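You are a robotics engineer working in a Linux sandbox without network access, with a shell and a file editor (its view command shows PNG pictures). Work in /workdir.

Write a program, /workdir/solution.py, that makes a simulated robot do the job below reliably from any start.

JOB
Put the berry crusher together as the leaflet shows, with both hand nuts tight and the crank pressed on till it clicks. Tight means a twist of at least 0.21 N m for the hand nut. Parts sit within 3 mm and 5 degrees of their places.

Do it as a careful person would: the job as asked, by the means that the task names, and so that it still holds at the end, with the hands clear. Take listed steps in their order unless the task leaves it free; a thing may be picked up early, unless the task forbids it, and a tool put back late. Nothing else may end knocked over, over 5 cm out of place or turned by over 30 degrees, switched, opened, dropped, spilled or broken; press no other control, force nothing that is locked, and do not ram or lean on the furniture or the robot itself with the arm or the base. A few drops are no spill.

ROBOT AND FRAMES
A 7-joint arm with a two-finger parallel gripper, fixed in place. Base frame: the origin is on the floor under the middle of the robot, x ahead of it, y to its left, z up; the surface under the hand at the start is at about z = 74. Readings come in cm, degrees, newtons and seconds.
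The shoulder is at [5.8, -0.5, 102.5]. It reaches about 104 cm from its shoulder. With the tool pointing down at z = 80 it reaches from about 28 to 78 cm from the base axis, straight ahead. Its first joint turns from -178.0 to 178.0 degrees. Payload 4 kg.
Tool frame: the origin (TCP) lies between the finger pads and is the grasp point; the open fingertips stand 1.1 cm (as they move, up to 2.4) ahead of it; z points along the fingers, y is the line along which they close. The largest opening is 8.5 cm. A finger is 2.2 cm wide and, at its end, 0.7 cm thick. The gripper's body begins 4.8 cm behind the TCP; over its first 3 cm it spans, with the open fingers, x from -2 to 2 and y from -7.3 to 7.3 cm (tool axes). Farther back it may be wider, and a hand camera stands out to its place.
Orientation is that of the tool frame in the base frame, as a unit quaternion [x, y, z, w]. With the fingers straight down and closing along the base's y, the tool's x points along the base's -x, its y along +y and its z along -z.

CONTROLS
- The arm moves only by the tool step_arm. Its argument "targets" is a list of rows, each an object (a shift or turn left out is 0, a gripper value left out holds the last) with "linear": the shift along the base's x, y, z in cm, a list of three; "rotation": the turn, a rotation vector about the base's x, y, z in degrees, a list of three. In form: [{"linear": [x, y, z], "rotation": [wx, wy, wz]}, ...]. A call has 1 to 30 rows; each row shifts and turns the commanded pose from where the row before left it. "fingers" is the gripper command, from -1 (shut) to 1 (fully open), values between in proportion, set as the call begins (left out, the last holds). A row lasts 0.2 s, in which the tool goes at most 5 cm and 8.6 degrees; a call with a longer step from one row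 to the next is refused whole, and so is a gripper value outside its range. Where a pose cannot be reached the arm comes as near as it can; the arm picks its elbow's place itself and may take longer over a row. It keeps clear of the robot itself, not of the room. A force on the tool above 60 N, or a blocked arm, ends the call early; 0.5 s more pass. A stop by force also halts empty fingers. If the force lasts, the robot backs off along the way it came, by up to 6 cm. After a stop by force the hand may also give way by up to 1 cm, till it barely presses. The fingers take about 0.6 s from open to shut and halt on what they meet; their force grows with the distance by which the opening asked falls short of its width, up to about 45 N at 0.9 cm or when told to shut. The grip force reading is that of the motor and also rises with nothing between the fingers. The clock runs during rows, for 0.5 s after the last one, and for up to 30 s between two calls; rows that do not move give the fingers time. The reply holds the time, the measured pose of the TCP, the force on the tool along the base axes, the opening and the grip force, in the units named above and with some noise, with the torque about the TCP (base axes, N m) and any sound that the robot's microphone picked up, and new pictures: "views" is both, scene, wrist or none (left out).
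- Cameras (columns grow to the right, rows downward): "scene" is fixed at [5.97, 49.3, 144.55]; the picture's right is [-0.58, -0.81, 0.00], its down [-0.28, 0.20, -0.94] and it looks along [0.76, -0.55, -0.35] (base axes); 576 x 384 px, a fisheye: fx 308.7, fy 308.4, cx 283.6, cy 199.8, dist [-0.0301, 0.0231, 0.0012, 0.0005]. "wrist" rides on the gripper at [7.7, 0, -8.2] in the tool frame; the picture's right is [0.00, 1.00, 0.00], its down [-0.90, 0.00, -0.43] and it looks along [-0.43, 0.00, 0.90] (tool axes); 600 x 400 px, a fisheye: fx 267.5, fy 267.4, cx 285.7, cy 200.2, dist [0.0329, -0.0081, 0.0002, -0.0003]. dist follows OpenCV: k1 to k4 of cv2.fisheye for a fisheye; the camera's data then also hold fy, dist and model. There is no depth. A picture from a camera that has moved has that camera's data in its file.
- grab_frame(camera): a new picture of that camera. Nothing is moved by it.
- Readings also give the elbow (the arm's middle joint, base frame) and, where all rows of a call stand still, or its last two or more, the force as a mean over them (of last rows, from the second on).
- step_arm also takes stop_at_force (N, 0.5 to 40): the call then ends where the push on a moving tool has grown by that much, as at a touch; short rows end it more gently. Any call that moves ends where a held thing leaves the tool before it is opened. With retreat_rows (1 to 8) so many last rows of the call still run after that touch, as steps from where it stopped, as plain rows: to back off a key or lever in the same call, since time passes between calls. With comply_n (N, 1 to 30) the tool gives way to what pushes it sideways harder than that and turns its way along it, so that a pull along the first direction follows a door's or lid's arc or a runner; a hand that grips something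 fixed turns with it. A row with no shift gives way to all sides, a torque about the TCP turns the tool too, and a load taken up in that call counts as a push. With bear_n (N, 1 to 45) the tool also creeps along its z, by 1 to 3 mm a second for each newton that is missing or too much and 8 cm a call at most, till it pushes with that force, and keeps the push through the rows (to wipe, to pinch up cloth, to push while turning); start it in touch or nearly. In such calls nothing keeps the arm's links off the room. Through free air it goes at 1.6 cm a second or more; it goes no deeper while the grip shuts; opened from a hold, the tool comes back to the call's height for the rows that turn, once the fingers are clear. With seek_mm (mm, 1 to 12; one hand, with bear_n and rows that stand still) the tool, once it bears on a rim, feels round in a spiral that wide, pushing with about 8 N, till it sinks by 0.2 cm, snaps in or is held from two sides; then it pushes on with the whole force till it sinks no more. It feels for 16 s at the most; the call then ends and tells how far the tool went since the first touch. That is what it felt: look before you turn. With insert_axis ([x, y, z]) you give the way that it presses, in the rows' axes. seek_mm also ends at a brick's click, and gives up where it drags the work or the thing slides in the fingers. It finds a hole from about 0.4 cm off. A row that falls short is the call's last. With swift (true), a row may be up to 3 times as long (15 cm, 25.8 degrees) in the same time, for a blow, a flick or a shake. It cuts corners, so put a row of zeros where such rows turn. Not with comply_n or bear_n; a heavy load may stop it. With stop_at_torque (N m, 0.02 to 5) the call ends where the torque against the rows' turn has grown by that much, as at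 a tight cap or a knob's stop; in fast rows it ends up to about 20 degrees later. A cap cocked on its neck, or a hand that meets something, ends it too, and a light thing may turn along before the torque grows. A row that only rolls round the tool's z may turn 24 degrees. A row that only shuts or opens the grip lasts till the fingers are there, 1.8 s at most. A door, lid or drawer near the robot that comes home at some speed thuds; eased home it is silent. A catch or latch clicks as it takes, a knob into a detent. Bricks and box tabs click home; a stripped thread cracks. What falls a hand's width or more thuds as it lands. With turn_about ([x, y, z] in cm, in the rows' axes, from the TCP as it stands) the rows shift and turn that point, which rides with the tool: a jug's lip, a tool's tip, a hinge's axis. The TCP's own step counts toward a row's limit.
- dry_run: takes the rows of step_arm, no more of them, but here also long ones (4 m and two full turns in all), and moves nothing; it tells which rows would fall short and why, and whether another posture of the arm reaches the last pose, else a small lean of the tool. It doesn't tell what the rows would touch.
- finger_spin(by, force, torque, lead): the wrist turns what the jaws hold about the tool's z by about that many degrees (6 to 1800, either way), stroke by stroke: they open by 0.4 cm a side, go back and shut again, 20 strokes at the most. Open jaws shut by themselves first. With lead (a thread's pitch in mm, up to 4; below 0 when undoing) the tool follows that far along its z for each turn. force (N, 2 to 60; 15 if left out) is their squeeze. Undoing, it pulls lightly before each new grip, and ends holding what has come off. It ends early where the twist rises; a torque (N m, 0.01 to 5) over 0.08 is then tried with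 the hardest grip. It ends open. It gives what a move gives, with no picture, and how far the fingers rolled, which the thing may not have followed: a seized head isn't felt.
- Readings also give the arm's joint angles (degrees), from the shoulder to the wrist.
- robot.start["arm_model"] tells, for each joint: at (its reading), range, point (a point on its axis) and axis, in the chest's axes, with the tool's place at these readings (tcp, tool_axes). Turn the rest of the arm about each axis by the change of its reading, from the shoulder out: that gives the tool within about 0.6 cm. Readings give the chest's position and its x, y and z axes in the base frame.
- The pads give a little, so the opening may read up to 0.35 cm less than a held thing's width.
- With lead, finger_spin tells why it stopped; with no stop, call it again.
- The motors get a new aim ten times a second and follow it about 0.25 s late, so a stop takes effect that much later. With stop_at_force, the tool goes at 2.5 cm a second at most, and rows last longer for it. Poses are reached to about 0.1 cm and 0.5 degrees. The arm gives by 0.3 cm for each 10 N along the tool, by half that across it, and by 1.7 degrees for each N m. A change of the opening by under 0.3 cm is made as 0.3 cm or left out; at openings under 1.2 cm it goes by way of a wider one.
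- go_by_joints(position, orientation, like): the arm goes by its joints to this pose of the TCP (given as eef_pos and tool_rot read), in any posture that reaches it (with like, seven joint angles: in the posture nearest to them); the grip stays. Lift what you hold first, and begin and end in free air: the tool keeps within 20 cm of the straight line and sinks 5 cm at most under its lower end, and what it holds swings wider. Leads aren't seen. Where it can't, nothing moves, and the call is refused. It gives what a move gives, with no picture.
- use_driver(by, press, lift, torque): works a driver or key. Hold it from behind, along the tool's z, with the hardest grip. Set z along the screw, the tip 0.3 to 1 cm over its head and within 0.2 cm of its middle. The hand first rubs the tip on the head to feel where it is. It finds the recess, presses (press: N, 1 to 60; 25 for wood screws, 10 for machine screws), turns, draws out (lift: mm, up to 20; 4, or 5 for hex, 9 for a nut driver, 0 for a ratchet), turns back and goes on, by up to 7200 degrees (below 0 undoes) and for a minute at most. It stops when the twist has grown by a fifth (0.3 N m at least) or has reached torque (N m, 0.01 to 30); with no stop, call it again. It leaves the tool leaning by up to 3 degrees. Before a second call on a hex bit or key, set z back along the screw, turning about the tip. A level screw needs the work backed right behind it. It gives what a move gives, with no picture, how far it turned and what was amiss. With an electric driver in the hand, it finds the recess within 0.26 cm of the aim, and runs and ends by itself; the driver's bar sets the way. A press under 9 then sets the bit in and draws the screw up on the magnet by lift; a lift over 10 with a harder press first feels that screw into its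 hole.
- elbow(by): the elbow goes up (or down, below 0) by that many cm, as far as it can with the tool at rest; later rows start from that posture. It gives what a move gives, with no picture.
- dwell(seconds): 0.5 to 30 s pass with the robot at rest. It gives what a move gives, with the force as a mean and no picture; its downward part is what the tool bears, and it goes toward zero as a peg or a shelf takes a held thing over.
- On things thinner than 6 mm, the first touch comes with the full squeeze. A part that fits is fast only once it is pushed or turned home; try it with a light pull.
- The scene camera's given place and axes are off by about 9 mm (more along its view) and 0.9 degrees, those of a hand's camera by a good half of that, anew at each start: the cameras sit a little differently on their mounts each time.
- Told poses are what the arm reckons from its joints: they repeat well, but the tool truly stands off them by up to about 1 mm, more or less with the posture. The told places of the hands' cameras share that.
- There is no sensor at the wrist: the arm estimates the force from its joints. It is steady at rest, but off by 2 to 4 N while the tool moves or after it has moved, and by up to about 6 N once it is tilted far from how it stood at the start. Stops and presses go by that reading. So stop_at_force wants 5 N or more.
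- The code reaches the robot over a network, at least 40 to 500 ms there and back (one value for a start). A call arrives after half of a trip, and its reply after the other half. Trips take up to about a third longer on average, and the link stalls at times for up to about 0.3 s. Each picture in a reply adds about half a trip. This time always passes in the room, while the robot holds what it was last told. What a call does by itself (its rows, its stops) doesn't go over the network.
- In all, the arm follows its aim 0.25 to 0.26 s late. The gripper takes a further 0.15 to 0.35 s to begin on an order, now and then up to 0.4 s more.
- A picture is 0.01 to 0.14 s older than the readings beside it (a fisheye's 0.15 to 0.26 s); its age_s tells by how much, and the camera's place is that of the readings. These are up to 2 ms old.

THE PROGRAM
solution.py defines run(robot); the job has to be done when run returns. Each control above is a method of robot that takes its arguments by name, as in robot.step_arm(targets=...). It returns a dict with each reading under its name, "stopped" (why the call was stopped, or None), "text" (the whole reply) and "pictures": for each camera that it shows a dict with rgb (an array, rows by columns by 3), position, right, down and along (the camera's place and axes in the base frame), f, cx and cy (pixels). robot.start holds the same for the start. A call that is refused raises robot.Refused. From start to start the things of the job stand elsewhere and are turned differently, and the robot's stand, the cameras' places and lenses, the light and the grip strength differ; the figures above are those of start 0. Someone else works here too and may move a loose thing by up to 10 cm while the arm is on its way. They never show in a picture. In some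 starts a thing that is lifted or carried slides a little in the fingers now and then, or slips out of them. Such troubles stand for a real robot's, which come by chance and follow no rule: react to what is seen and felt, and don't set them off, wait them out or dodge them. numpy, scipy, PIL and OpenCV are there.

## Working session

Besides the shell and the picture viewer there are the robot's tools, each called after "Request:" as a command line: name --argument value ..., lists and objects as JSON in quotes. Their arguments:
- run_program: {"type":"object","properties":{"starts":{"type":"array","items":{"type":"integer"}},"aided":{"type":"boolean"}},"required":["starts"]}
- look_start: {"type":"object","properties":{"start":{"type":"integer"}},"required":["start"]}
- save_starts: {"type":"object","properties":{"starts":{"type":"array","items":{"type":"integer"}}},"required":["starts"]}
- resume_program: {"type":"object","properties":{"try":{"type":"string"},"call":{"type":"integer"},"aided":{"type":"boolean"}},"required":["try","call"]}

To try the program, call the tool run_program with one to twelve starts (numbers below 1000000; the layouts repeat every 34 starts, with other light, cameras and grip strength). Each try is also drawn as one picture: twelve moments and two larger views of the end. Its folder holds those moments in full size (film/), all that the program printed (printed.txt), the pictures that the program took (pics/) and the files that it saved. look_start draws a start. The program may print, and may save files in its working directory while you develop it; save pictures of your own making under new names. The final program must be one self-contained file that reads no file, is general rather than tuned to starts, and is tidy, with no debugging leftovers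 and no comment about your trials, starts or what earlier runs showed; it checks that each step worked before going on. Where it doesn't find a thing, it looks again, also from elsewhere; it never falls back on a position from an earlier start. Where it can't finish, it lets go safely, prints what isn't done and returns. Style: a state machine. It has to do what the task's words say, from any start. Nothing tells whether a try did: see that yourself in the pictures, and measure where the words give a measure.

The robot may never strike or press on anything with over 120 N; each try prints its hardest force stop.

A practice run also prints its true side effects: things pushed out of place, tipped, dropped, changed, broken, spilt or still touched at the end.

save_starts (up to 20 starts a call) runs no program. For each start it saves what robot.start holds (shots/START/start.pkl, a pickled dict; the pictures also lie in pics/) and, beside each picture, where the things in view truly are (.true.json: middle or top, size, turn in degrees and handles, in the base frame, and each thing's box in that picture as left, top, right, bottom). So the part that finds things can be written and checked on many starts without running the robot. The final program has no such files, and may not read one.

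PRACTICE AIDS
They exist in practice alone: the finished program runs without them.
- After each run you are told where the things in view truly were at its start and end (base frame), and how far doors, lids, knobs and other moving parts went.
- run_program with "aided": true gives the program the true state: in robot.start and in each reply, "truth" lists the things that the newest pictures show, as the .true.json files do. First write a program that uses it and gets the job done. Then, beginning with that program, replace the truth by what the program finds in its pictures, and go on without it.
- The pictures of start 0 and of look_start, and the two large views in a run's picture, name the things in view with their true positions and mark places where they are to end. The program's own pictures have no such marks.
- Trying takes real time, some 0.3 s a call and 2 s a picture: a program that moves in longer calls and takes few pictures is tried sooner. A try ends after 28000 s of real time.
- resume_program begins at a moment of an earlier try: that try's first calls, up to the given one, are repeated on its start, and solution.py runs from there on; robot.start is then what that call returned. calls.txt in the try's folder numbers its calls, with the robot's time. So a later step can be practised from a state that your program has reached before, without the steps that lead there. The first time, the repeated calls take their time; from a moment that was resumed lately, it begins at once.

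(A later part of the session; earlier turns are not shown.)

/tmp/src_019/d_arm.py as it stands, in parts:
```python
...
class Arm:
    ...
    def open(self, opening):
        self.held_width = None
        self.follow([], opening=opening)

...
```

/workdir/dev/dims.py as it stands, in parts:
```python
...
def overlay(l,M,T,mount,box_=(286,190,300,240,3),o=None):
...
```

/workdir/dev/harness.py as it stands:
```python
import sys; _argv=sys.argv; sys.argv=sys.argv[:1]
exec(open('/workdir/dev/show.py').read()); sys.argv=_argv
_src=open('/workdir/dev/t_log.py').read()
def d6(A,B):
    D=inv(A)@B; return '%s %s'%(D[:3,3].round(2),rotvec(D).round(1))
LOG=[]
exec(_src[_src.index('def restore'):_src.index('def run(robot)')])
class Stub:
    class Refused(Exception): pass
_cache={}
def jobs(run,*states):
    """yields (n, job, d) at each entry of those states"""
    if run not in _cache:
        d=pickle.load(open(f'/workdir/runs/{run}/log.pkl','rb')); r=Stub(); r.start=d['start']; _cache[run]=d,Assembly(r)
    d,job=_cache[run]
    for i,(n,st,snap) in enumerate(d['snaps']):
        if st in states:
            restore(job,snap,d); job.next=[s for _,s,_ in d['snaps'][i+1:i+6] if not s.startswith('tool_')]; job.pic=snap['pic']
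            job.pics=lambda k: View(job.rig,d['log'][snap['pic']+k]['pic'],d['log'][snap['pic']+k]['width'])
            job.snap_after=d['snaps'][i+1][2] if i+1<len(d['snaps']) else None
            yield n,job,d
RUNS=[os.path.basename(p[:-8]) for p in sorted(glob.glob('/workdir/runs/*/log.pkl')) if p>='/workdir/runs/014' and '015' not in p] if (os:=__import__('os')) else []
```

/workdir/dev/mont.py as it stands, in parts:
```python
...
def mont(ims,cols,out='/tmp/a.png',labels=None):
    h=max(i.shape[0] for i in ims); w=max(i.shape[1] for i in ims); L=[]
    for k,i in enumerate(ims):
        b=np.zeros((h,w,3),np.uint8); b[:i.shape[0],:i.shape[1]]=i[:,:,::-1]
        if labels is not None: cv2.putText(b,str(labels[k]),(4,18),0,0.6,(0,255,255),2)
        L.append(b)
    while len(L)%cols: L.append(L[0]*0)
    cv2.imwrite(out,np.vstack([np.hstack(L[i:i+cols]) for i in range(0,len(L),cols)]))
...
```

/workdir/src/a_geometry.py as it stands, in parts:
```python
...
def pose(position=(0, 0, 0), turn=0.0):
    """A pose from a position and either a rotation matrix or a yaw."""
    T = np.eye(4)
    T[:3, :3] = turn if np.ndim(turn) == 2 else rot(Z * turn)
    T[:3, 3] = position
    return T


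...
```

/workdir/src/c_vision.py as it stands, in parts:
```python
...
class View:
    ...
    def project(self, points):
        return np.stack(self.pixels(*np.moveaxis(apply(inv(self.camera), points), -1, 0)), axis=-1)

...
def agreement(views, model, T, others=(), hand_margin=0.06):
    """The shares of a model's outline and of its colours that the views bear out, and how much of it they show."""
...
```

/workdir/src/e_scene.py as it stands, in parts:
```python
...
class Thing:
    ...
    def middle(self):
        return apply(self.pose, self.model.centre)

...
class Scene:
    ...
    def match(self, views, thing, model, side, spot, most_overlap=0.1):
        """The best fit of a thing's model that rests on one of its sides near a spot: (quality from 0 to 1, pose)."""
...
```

View /tmp/a.png

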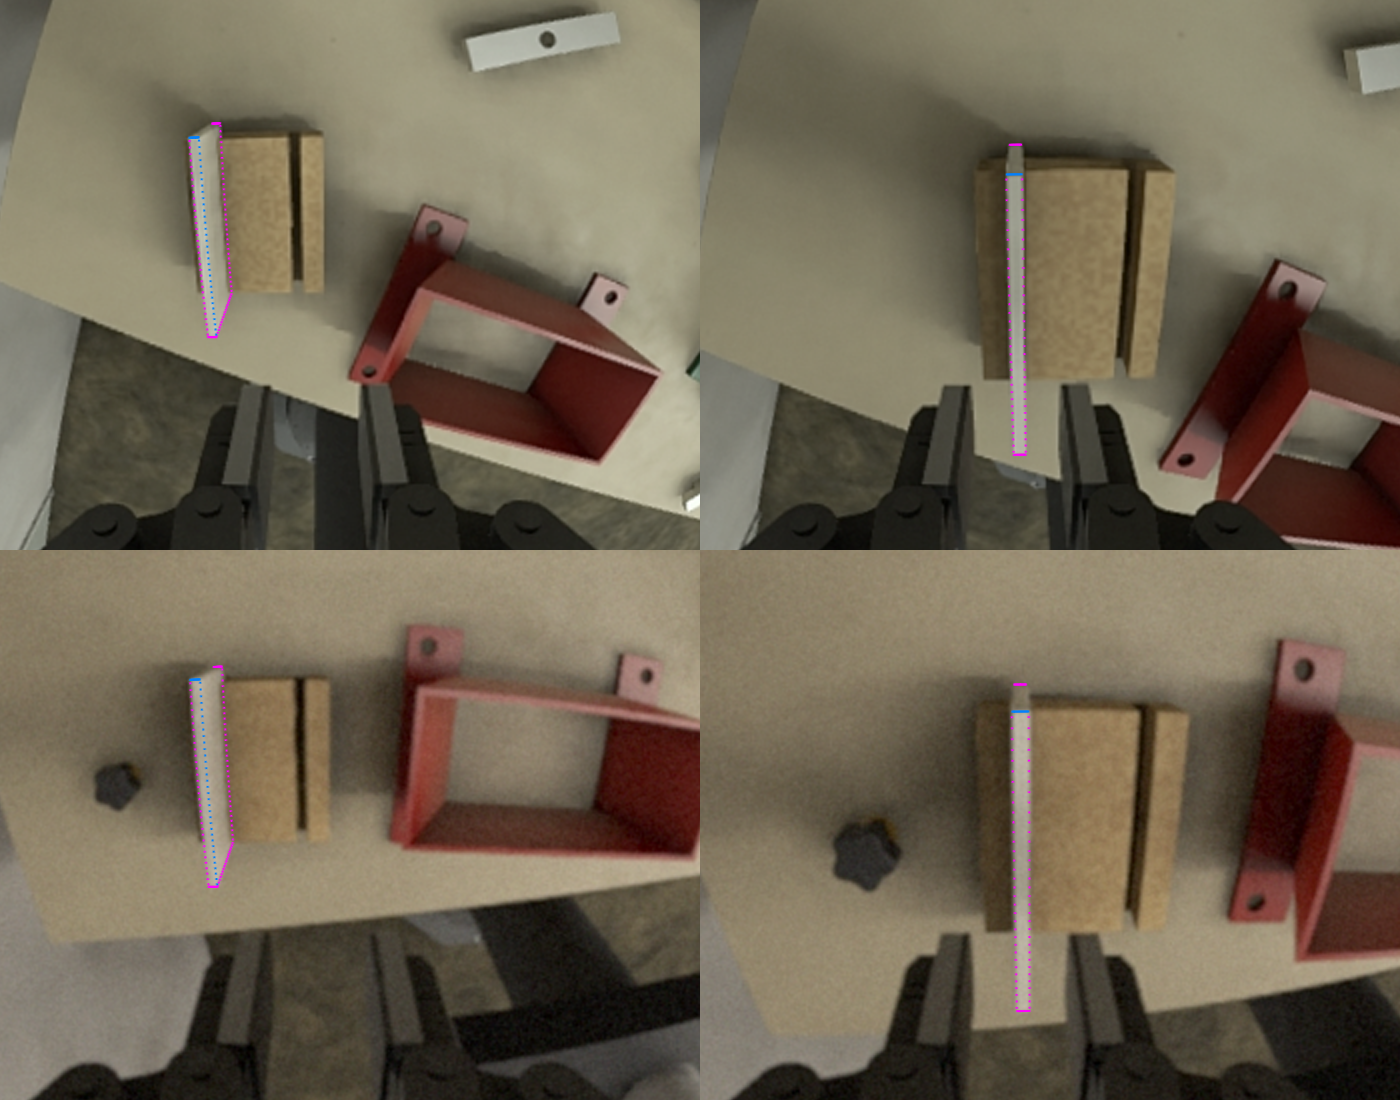

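```bash
cd /workdir; dev/lg 021_start48 152 250 | cut -c1-200 | sed 's/insert_axis: \[[^]]*\]//; s/array//g'
```

```text
 seated 0.87 [-0.01 0.09 0. ] [-0.1 -0. -0.2] proud 0.88 at 0.6
> choose #153 t=497 keeper
 at [ 48.29 -16.19 75.01] final True lean 0/0 cpu 0.1
 q 0.95 [ 48.26 -16.32 75.01] 150.3
 #158 {fingers: -1.0} 1 z 77.51 F [-1.04, 1.34, 0.12] Tz 0.21 w 1.79 g 29.3 |
 #159 {views: none} 4 z 81.55 F [-1.1, 1.2, -1.3] Tz 0.0 w 0.0 g 21.5 | stopped in row 4: the held thing left the too
> dropped #159 t=511 keeper
> look_for #160 t=512 keeper
 found (([ 43.65, -13.53, 75.01]), ([-0., -0., -1.]), -29) last [ 48.35 -16.31 79.05] cpu 1.0
> examine #162 t=523 keeper
 found (([ 43.75, -13.53, 75.27]), ([ 0.11, 0. , -0.99]), -29) last [ 48.35 -16.31 79.05] cpu 9.2
> choose #165 t=543 keeper
 at [ 43.75 -13.53 75.27] final False up [ 0.11 0. -0.99] -> [0. 1. 0.] at [ 47.81 -13.49 78.65] lean 42/48 cpu 0.2
 q 0.78 [ 43.82 -13.53 75.27] -28.4
 #171 {fingers: -1.0} 1 z 76.53 F [-14.27, 1.81, 4.43] Tz 0.02 w 1.79 g 29.8 |
 gripped [ 0. -0.01 0.08] [ 0. 0. -0.] w 1.79 [0.43 0.99 1. ]
 hold slid True [ 0.03 -1.55 -0.55] [ 0. 18.5 0. ] [0.78 0.98 1. ] was 0.33
> set_aside #174 t=578 keeper
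 hold slid False [ 0. -0. 0.] [-0. -0. -0.] [0.7 1. 1. ] was 0.70
> set_down #176 t=584 keeper
 #177 {saf: 7} 8 z 81.15 F [0.7, 0.8, -0.1] Tz -0.03 w 1.79 g 29.7 |
 left -0.32 off [-0.16 0.02 0.28] [ 0. 0.2 -0.2]
> choose #179 t=590 keeper
 at [ 47.82 -14.44 78.65] final False up [0. 1. 0.] -> [0. 0. 1.] at [ 67.3 -25.49 74.06] lean 42/48 cpu 0.6
> look_for #181 t=598 keeper
 found (([ 48.7 , -16.96, 75.01]), ([ 0., 0., -1.]), -160) last [ 47.82 -14.44 78.65] cpu 1.3
> examine #183 t=607 keeper
 found (([ 48.61, -16.9 , 75. ]), ([ 0., -0., -1.]), -160) last [ 47.82 -14.44 78.65] cpu 11.1
> choose #188 t=629 keeper
 at [ 48.61 -16.9 75. ] final False up [ 0. -0. -1.] -> [ 0. -1. 0.] at [ 48.84 -15.99 78.65] lean 42/48 cpu 0.2
 q 0.69 [ 48.71 -16.62 75. ] -159.3
 #193 {fingers: -1.0} 1 z 76.56 F [-1.82, -1.2, 4.38] Tz -0.09 w 1.79 g 29.6 |
 gripped [0.17 0. 0.19] [-0. -0. -0.] w 1.79 [0. 0. 0.]
 hold slid True [-0.05 -1.55 -0.31] [ 0. 20. 0.1] [0.75 0.97 1. ] was 0.45
> set_aside #195 t=662 keeper
 hold slid True [-0. 0. -0.01] [0. 0. 0.] [0.69 1. 1. ] was 0.60
> set_down #198 t=671 keeper
 #199 {saf: 7} 8 z 81.04 F [2.8, 1.4, -0.4] Tz -0.09 w 1.79 g 29.7 |
 left -0.31 off [-0.17 -0.01 0.27] [-0.2 -0. -0.1]
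> choose #201 t=677 keeper
 at [ 48.82 -16.44 78.65] final False up [ 0. -1. 0.] -> [0. 0. 1.] at [ 49.31 -18.45 74.06] lean 48/42 cpu 0.3
> look_for #203 t=685 keeper
 found (([ 50.14, -20.27, 75.01]), ([ 0., 0., -1.]), -161) last [ 48.82 -16.44 78.65] cpu 1.1
> examine #206 t=696 keeper
 found (([ 50.11, -18.74, 75.23]), ([ 0.99, 0. , -0.16]), -160) last [ 48.82 -16.44 78.65] cpu 11.0
> choose #210 t=717 keeper
 at [ 50.11 -18.74 75.23] final False up [ 0.99 0. -0.16] -> [ 0. -1. 0.] at [72.08 18.17 78.64] lean 37/54 cpu 5.2
> look_for #213 t=743 keeper
 found (([ 49.82, -18.88, 75.01]), ([-0., -0., 1.]), 19) last [ 49.86 -18.59 75.23] cpu 2.5
> examine #221 t=767 keeper
 found (([ 49.52, -18.82, 75.05]), ([ 0.42, 0.01, -0.91]), -161) last [ 49.86 -18.59 75.23] cpu 12.5
> choose #224 t=786 keeper
 at [ 49.52 -18.82 75.05] final False up [ 0.42 0.01 -0.91] -> [0. 1. 0.] at [ 48.81 -13.99 78.65] lean 50/42 cpu 1.0
 q 0.72 [ 49.67 -18.96 75.05] -160.8
 #230 {fingers: -1.0} 1 z 76.87 F [4.08, 1.18, 0.97] Tz -0.47 w 1.89 g 30.1 |
 gripped [-0.04 0.04 0.09] [ 0.1 0. -0.1] w 1.89 [0.47 0.69 0.82]
 hold slid False [ 0. -0. -0.] [0. 0. 0.] [0.29 0.14 0.82] was 0.29
> set_down #234 t=827 keeper
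 #235 {saf: 7} 8 z 80.31 F [3.3, 1.3, 0.8] Tz -0.41 w 1.89 g 30.2 | stopped in row 8: forceg
 left 0.17 off [-0.12 0.04 -0.13] [-0.1 -0.6 0.1]
> choose #237 t=832 keeper
 at [ 48.82 -14.94 78.65] final False up [0. 1. 0.] -> [0. 0. 1.] at [ 49.31 -18.45 74.06] lean 48/42 cpu 0.6
 q 0.63 [ 49.31 -14.56 78.65] -16.0
 #243 {fingers: -1.0} 1 z 79.96 F [-3.94, 0.88, -0.16] Tz -0.33 w 1.79 g 29.8 |
 gripped [ 0.07 -0. 0.01] [-0. 0. 0.] w 1.79 [0.68 0.46 0.65]
 #245 {views: none} 30 z 95.94 F [-4.4, 0.5, -1.3] Tz -0.38 w 0.0 g 24.0 | stopped in row 14: the held thing left the to heard: thud
> dropped #245 t=854 keeper
 #246 {fingers: 0.0} 1 z 95.94 F [-3.77, 1.42, -1.25] Tz -0.3 w 4.29 g 0.1 | heard: thud
> look_for #246 t=855 keeper
 found None last [ 48.53 -17.74 94.45] cpu 1.5
> look_for #248 t=863 keeper
 found None last [ 48.53 -17.74 94.45] cpu 0.3
```

```bash
cd /workdir; dev/lg 021_start52 168 238 | cut -c1-200 | sed 's/insert_axis: \[[^]]*\]//; s/array//g'; dev/lg 021_start48 14 22 | cut -c1-160;  dev/lg 021_start48 52 72 | cut -c1-160
```

```text
 seated 0.93 [-0.07 -0.04 0. ] [ 0.2 -0.1 0.2] proud 0.90 at 0.6
> choose #169 t=495 keeper
 at [ 57.85 -25.21 74.94] final True lean 0/0 cpu 0.0
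 q 0.91 [ 57.94 -25.2 74.94] 129.8
 #174 {fingers: -1.0} 1 z 77.51 F [0.84, 0.65, 0.24] Tz -0.06 w 1.8 g 39.1 |
 gripped [-0.09 -0.01 0.03] [-0. -0. 0.1] w 1.8 [0.83 0.87 0.79]
 #176 {views: wrist} 18 z 92.32 F [0.3, 0.2, -0.3] Tz 0.01 w 0.0 g 28.6 | stopped in row 4: the held thing left the too
> dropped #176 t=510 keeper
> look_for #177 t=512 keeper
 found (([ 58.7 , -26.77, 74.94]), ([-0., -0., -1.]), -61) last [ 57.85 -25.22 89.77] cpu 1.2
> examine #180 t=523 keeper
 found (([ 58.74, -26.76, 74.96]), ([ 0., -0., 1.]), 118) last [ 57.85 -25.22 89.77] cpu 8.7
> choose #183 t=542 keeper
 at [ 58.74 -26.76 74.96] final True lean 0/0 cpu 0.0
 q 0.76 [ 59.13 -26.59 74.96] 119.2
 #188 {fingers: -1.0} 1 z 77.55 F [-0.15, 0.85, -0.12] Tz -0.03 w 0.0 g 31.2 |
> withdraw #188 t=561 keeper
> look_for #190 t=564 keeper
 found (([ 58.73, -26.74, 74.94]), ([-0., -0., 1.]), 119) last [ 59.13 -26.59 74.96] cpu 0.8
> examine #192 t=573 keeper
 found (([ 58.76, -26.77, 74.96]), ([ 0., -0., 1.]), 119) last [ 59.13 -26.59 74.96] cpu 7.9
> choose #197 t=595 keeper
 at [ 58.76 -26.77 74.96] final True lean 0/0 cpu 0.0
 q 0.85 [ 58.74 -26.81 74.96] 118.8
 #202 {fingers: -1.0} 1 z 77.56 F [0.21, -0.24, 0.28] Tz 0.08 w 0.0 g 31.0 |
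> withdraw #202 t=614 keeper
> look_for #204 t=617 keeper
 found (([ 58.69, -26.76, 74.94]), ([-0., -0., -1.]), -61) last [ 58.74 -26.81 74.96] cpu 0.9
> examine #207 t=630 keeper
 found (([ 58.72, -26.79, 75.58]), ([-0.28, 0. , -0.96]), -61) last [ 58.74 -26.81 74.96] cpu 8.7
> choose #211 t=649 keeper
 at [ 58.72 -26.79 75.58] final False up [-0.28 0. -0.96] -> [0. 1. 0.] at [ 61.61 -25.88 78.57] lean 44/48 cpu 0.1
 q 0.67 [ 58.66 -26.92 75.58] -61.2
 #217 {fingers: -1.0} 1 z 76.99 F [-0.95, 1.05, 3.23] Tz -0.16 w 1.87 g 38.6 |
 gripped [-0.09 -0.06 0.23] [ 0. -0. -0.] w 1.87 [0.41 0.62 0.9 ]
 hold slid True [-0. 0. -0.46] [-0. -0. -0.] [0.55 0.36 0.9 ] was 0.43
> set_down #221 t=683 keeper
 #222 {saf: 7} 8 z 80.44 F [-0.8, 0.2, 1.3] Tz 0.05 w 1.85 g 38.6 |
 left -0.06 off [ 0.08 -0.01 -0. ] [ 0.3 -0.4 0.2]
> choose #224 t=690 keeper
 at [ 62. -25.02 78.57] final False up [0. 1. 0.] -> [0. 0. 1.] at [ 62. -25.52 73.98] lean 36/54 cpu 0.2
 q 0.61 [ 62.07 -25.01 78.57] 158.1
 #230 {fingers: -1.0} 1 z 80.30 F [0.63, 0.13, 2.06] Tz -0.05 w 1.8 g 39.0 |
 gripped [-0. 0.01 0.09] [-0. 0. 0.] w 1.8 [0.66 0.08 0.58]
 hold slid True [-0.13 -0.14 0.2 ] [-0. 0.9 0. ] [0.97 0.89 0.58] was 0.66
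> set_down #234 t=718 keeper
 #235 {saf: 7} 8 z 76.49 F [0.4, 0.0, -0.1] Tz -0.12 w 1.8 g 39.4 | stopped in row 8: forceg
 left 0.08 off [ 0.09 0.02 -0.02] [ 0. 0.1 -0. ]
> choose #237 t=724 keeper
 at [ 62. -25.52 74.93] final True lean 0/0 cpu 0.0
> choose #14 t=50 bearing
 at [63.83 11.21 75.76] final True lean 0/0 cpu 0.8
 q 0.86 [63.71 11.19 75.76] 101.8
 #19 {fingers: -1.0} 1 z 77.72 F [-1.09, 0.61, 1.12] Tz 0.11 w 2.0 g 29.7 |
 #20 {views: none} 4 z 81.72 F [0.1, 0.8, -1.4] Tz -0.06 w 0.0 g 21.8 | stopped in row 4: the held thing left the too
> dropped #20 t=76 bearing
> look_for #21 t=77 bearing
 found (array([63.61, 11.19, 75.76]), array([0., 0., 1.]), 102) last [63.63 11.24 79.76] cpu 1.1
 #55 {fingers: -1.0} 1 z 77.72 F [-1.26, 0.66, -0.52] Tz 0.1 w 2.0 g 29.9 |
 #56 {views: none} 4 z 81.73 F [-1.5, 0.2, -1.5] Tz 0.02 w 0.0 g 21.3 | stopped in row 4: the held thing left the too
> dropped #56 t=188 bearing
> look_for #57 t=189 bearing
 found (array([ 64.06, -23.67, 75.77]), array([-0., 0., 1.]), 167) last [ 64.13 -22.79 79.78] cpu 1.3
> examine #60 t=198 bearing
 found None last [ 64.13 -22.79 79.78] cpu 17.6
> look_for #63 t=219 bearing
 found (array([ 65.78, -33.42, 75.77]), array([-0., 0., 1.]), 161) last [ 64.13 -22.79 79.78] cpu 1.3
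> examine #65 t=247 bearing
 found (array([ 65.79, -33.42, 75.76]), array([ 0., -0., 1.]), -18) last [ 64.13 -22.79 79.78] cpu 14.3
> choose #71 t=274 bearing
 at [ 65.79 -33.42 75.76] final True lean 0/0 cpu 0.2
```

```bash
cd /workdir; python3 dev/show.py 021_start48 163 164 165 168 171 174 176 179 195 -o
```

```text
(no output)
```

View /tmp/a.png

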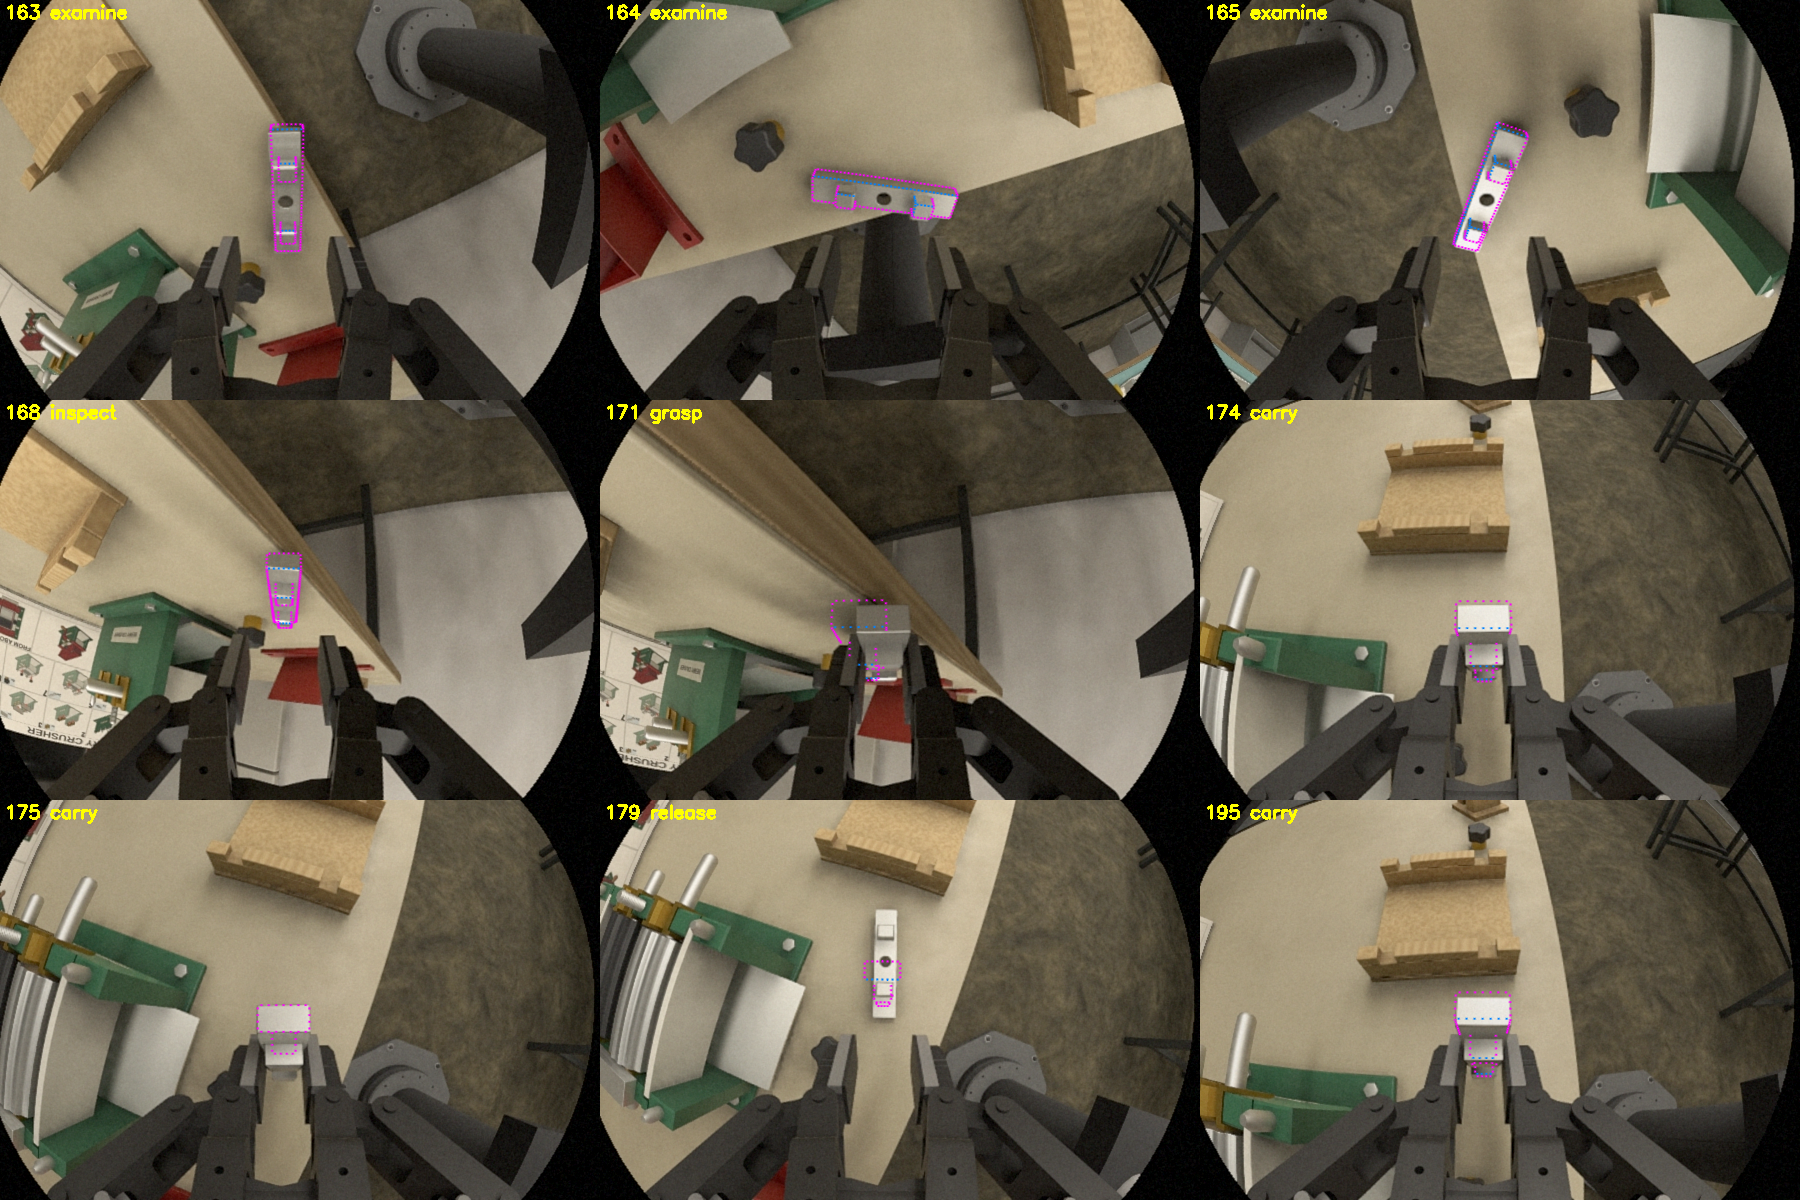

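```bash
cd /workdir; cat > /tmp/t2.py <<'E'
exec(open('/workdir/dev/harness.py').read())
import time
ims=[]
for run in ['021_start52','021_start48']:
 for n,job,d in jobs(run,'examine'):
    t=job.lost; sc=job.scene
    if t.name!='keeper' or n>230: continue
    views=[]; k=1
    while job.pic+k<len(d['log']) and d['log'][job.pic+k]['state']=='examine': views.append(job.pics(k)); k+=1
    others=sc.others(t,near=t.middle,within=10)
    spot=np.r_[t.middle[:2],job.table_z]
    level=[sc.match(views,t,t.model,side,spot) for side in t.sides]
    print(run,n,[(s.pose[2,:3].round(0).tolist(),np.round(agreement(views,t.model,T,others)[:2],2).tolist()) for s,(q,T) in zip(t.sides,level) if T is not None])
    if (run[-2:],n) in(('52',180),):
      for T in (level[0][1],level[3][1]):
        for v in views:
            uv=(v.project(t.middle)*3).astype(int); im=overlay(v,[(t.model,T)],3); ims.append(im[max(0,uv[1]-250):uv[1]+250,uv[0]-300:uv[0]+300])
mont(ims,3)
E
python3 /tmp/t2.py
```

```text
021_start52 180 [([0.0, 0.0, 1.0], [0.43, 0.77]), ([0.0, 1.0, 0.0], [0.27, 0.46]), ([1.0, 0.0, 0.0], [0.37, 0.83]), ([0.0, 0.0, -1.0], [0.47, 0.69])]
021_start52 192 [([0.0, 0.0, 1.0], [0.44, 0.78]), ([0.0, 1.0, 0.0], [0.29, 0.42]), ([1.0, 0.0, 0.0], [0.43, 0.84]), ([0.0, 0.0, -1.0], [0.44, 0.68])]
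021_start52 207 [([0.0, 0.0, 1.0], [0.37, 0.79]), ([0.0, 1.0, 0.0], [0.26, 0.44]), ([1.0, 0.0, 0.0], [0.41, 0.81]), ([0.0, 0.0, -1.0], [0.44, 0.7])]
021_start48 162 [([0.0, 0.0, 1.0], [0.39, 0.77]), ([0.0, 1.0, 0.0], [0.32, 0.54]), ([1.0, 0.0, 0.0], [0.44, 0.86]), ([0.0, 0.0, -1.0], [0.42, 0.8])]
021_start48 183 [([0.0, 0.0, 1.0], [0.4, 0.69]), ([0.0, 1.0, 0.0], [0.29, 0.42]), ([1.0, 0.0, 0.0], [0.45, 0.81]), ([0.0, 0.0, -1.0], [0.56, 0.67])]
021_start48 206 [([0.0, 0.0, 1.0], [0.42, 0.74]), ([0.0, 1.0, 0.0], [0.26, 0.4]), ([1.0, 0.0, 0.0], [0.48, 0.77]), ([0.0, 0.0, -1.0], [0.46, 0.6])]
021_start48 221 [([0.0, 0.0, 1.0], [0.37, 0.72]), ([0.0, 1.0, 0.0], [0.27, 0.43]), ([1.0, 0.0, 0.0], [0.42, 0.81]), ([0.0, 0.0, -1.0], [0.5, 0.67])]
```

View /tmp/a.png

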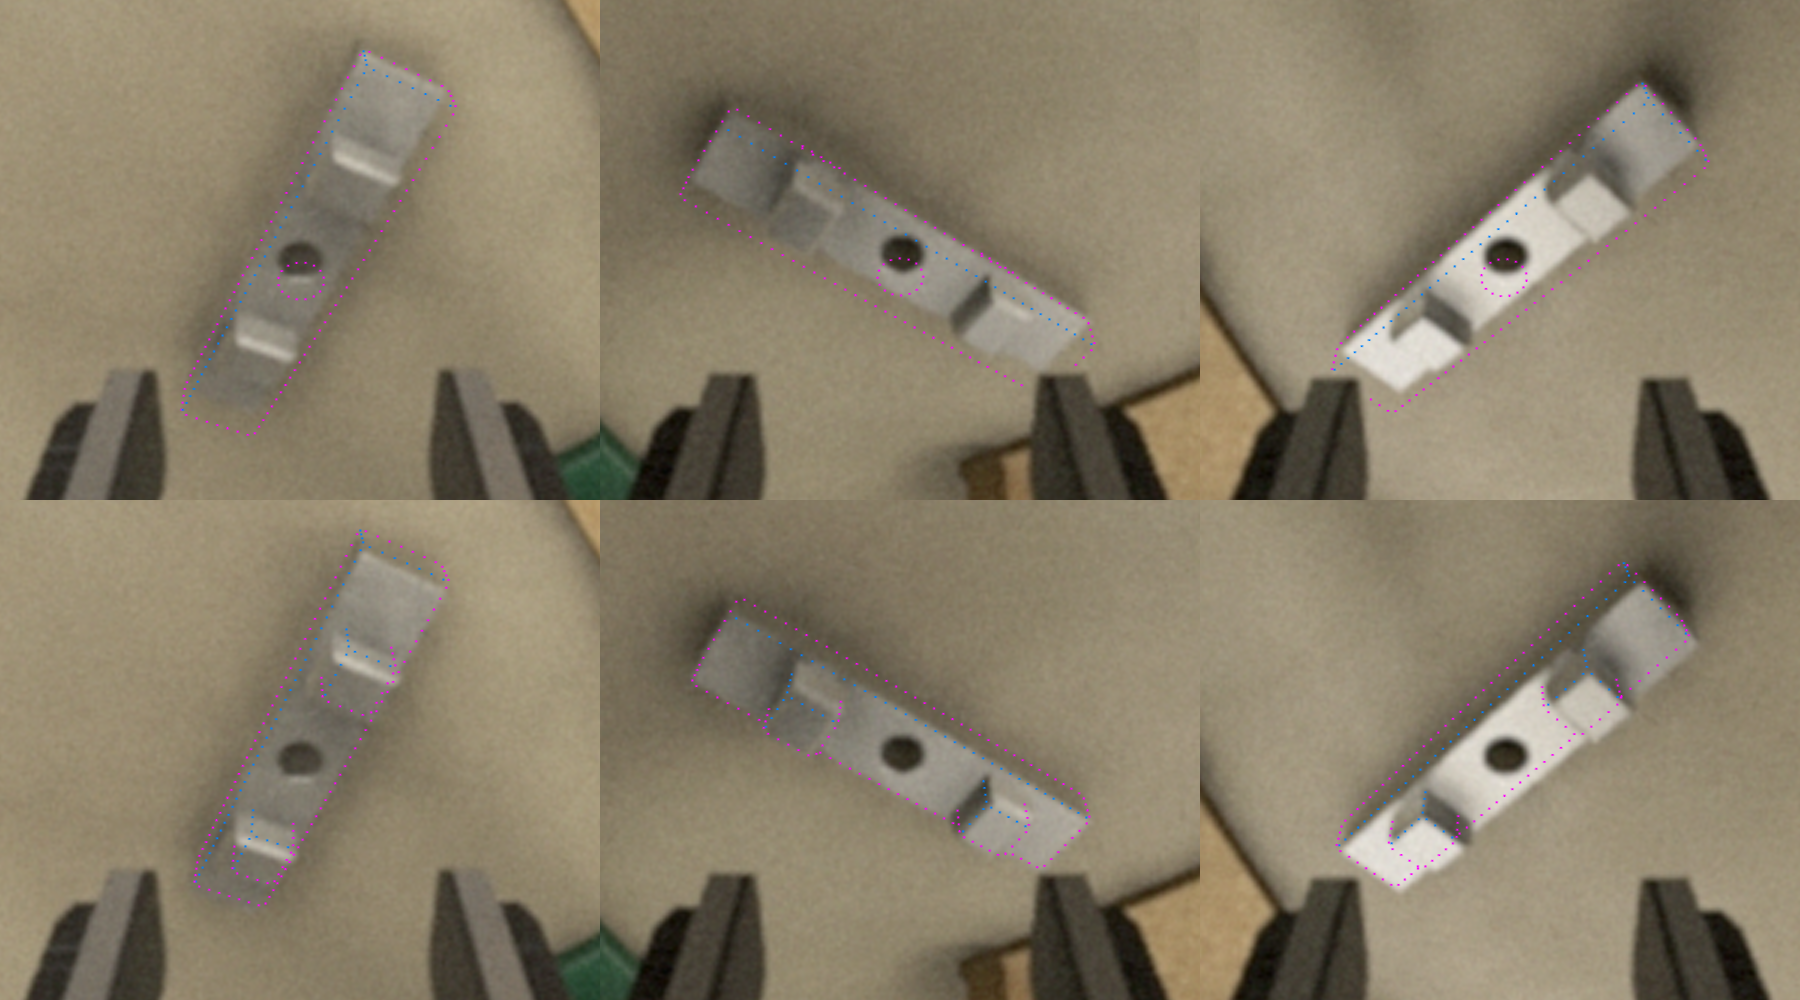

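```bash
cd /workdir && wc -l src/*.py
```

```text
  210 src/a_geometry.py
  150 src/b_models.py
  336 src/c_vision.py
  196 src/d_arm.py
  325 src/e_scene.py
  228 src/f_plan.py
  464 src/g_task.py
 1909 total
```

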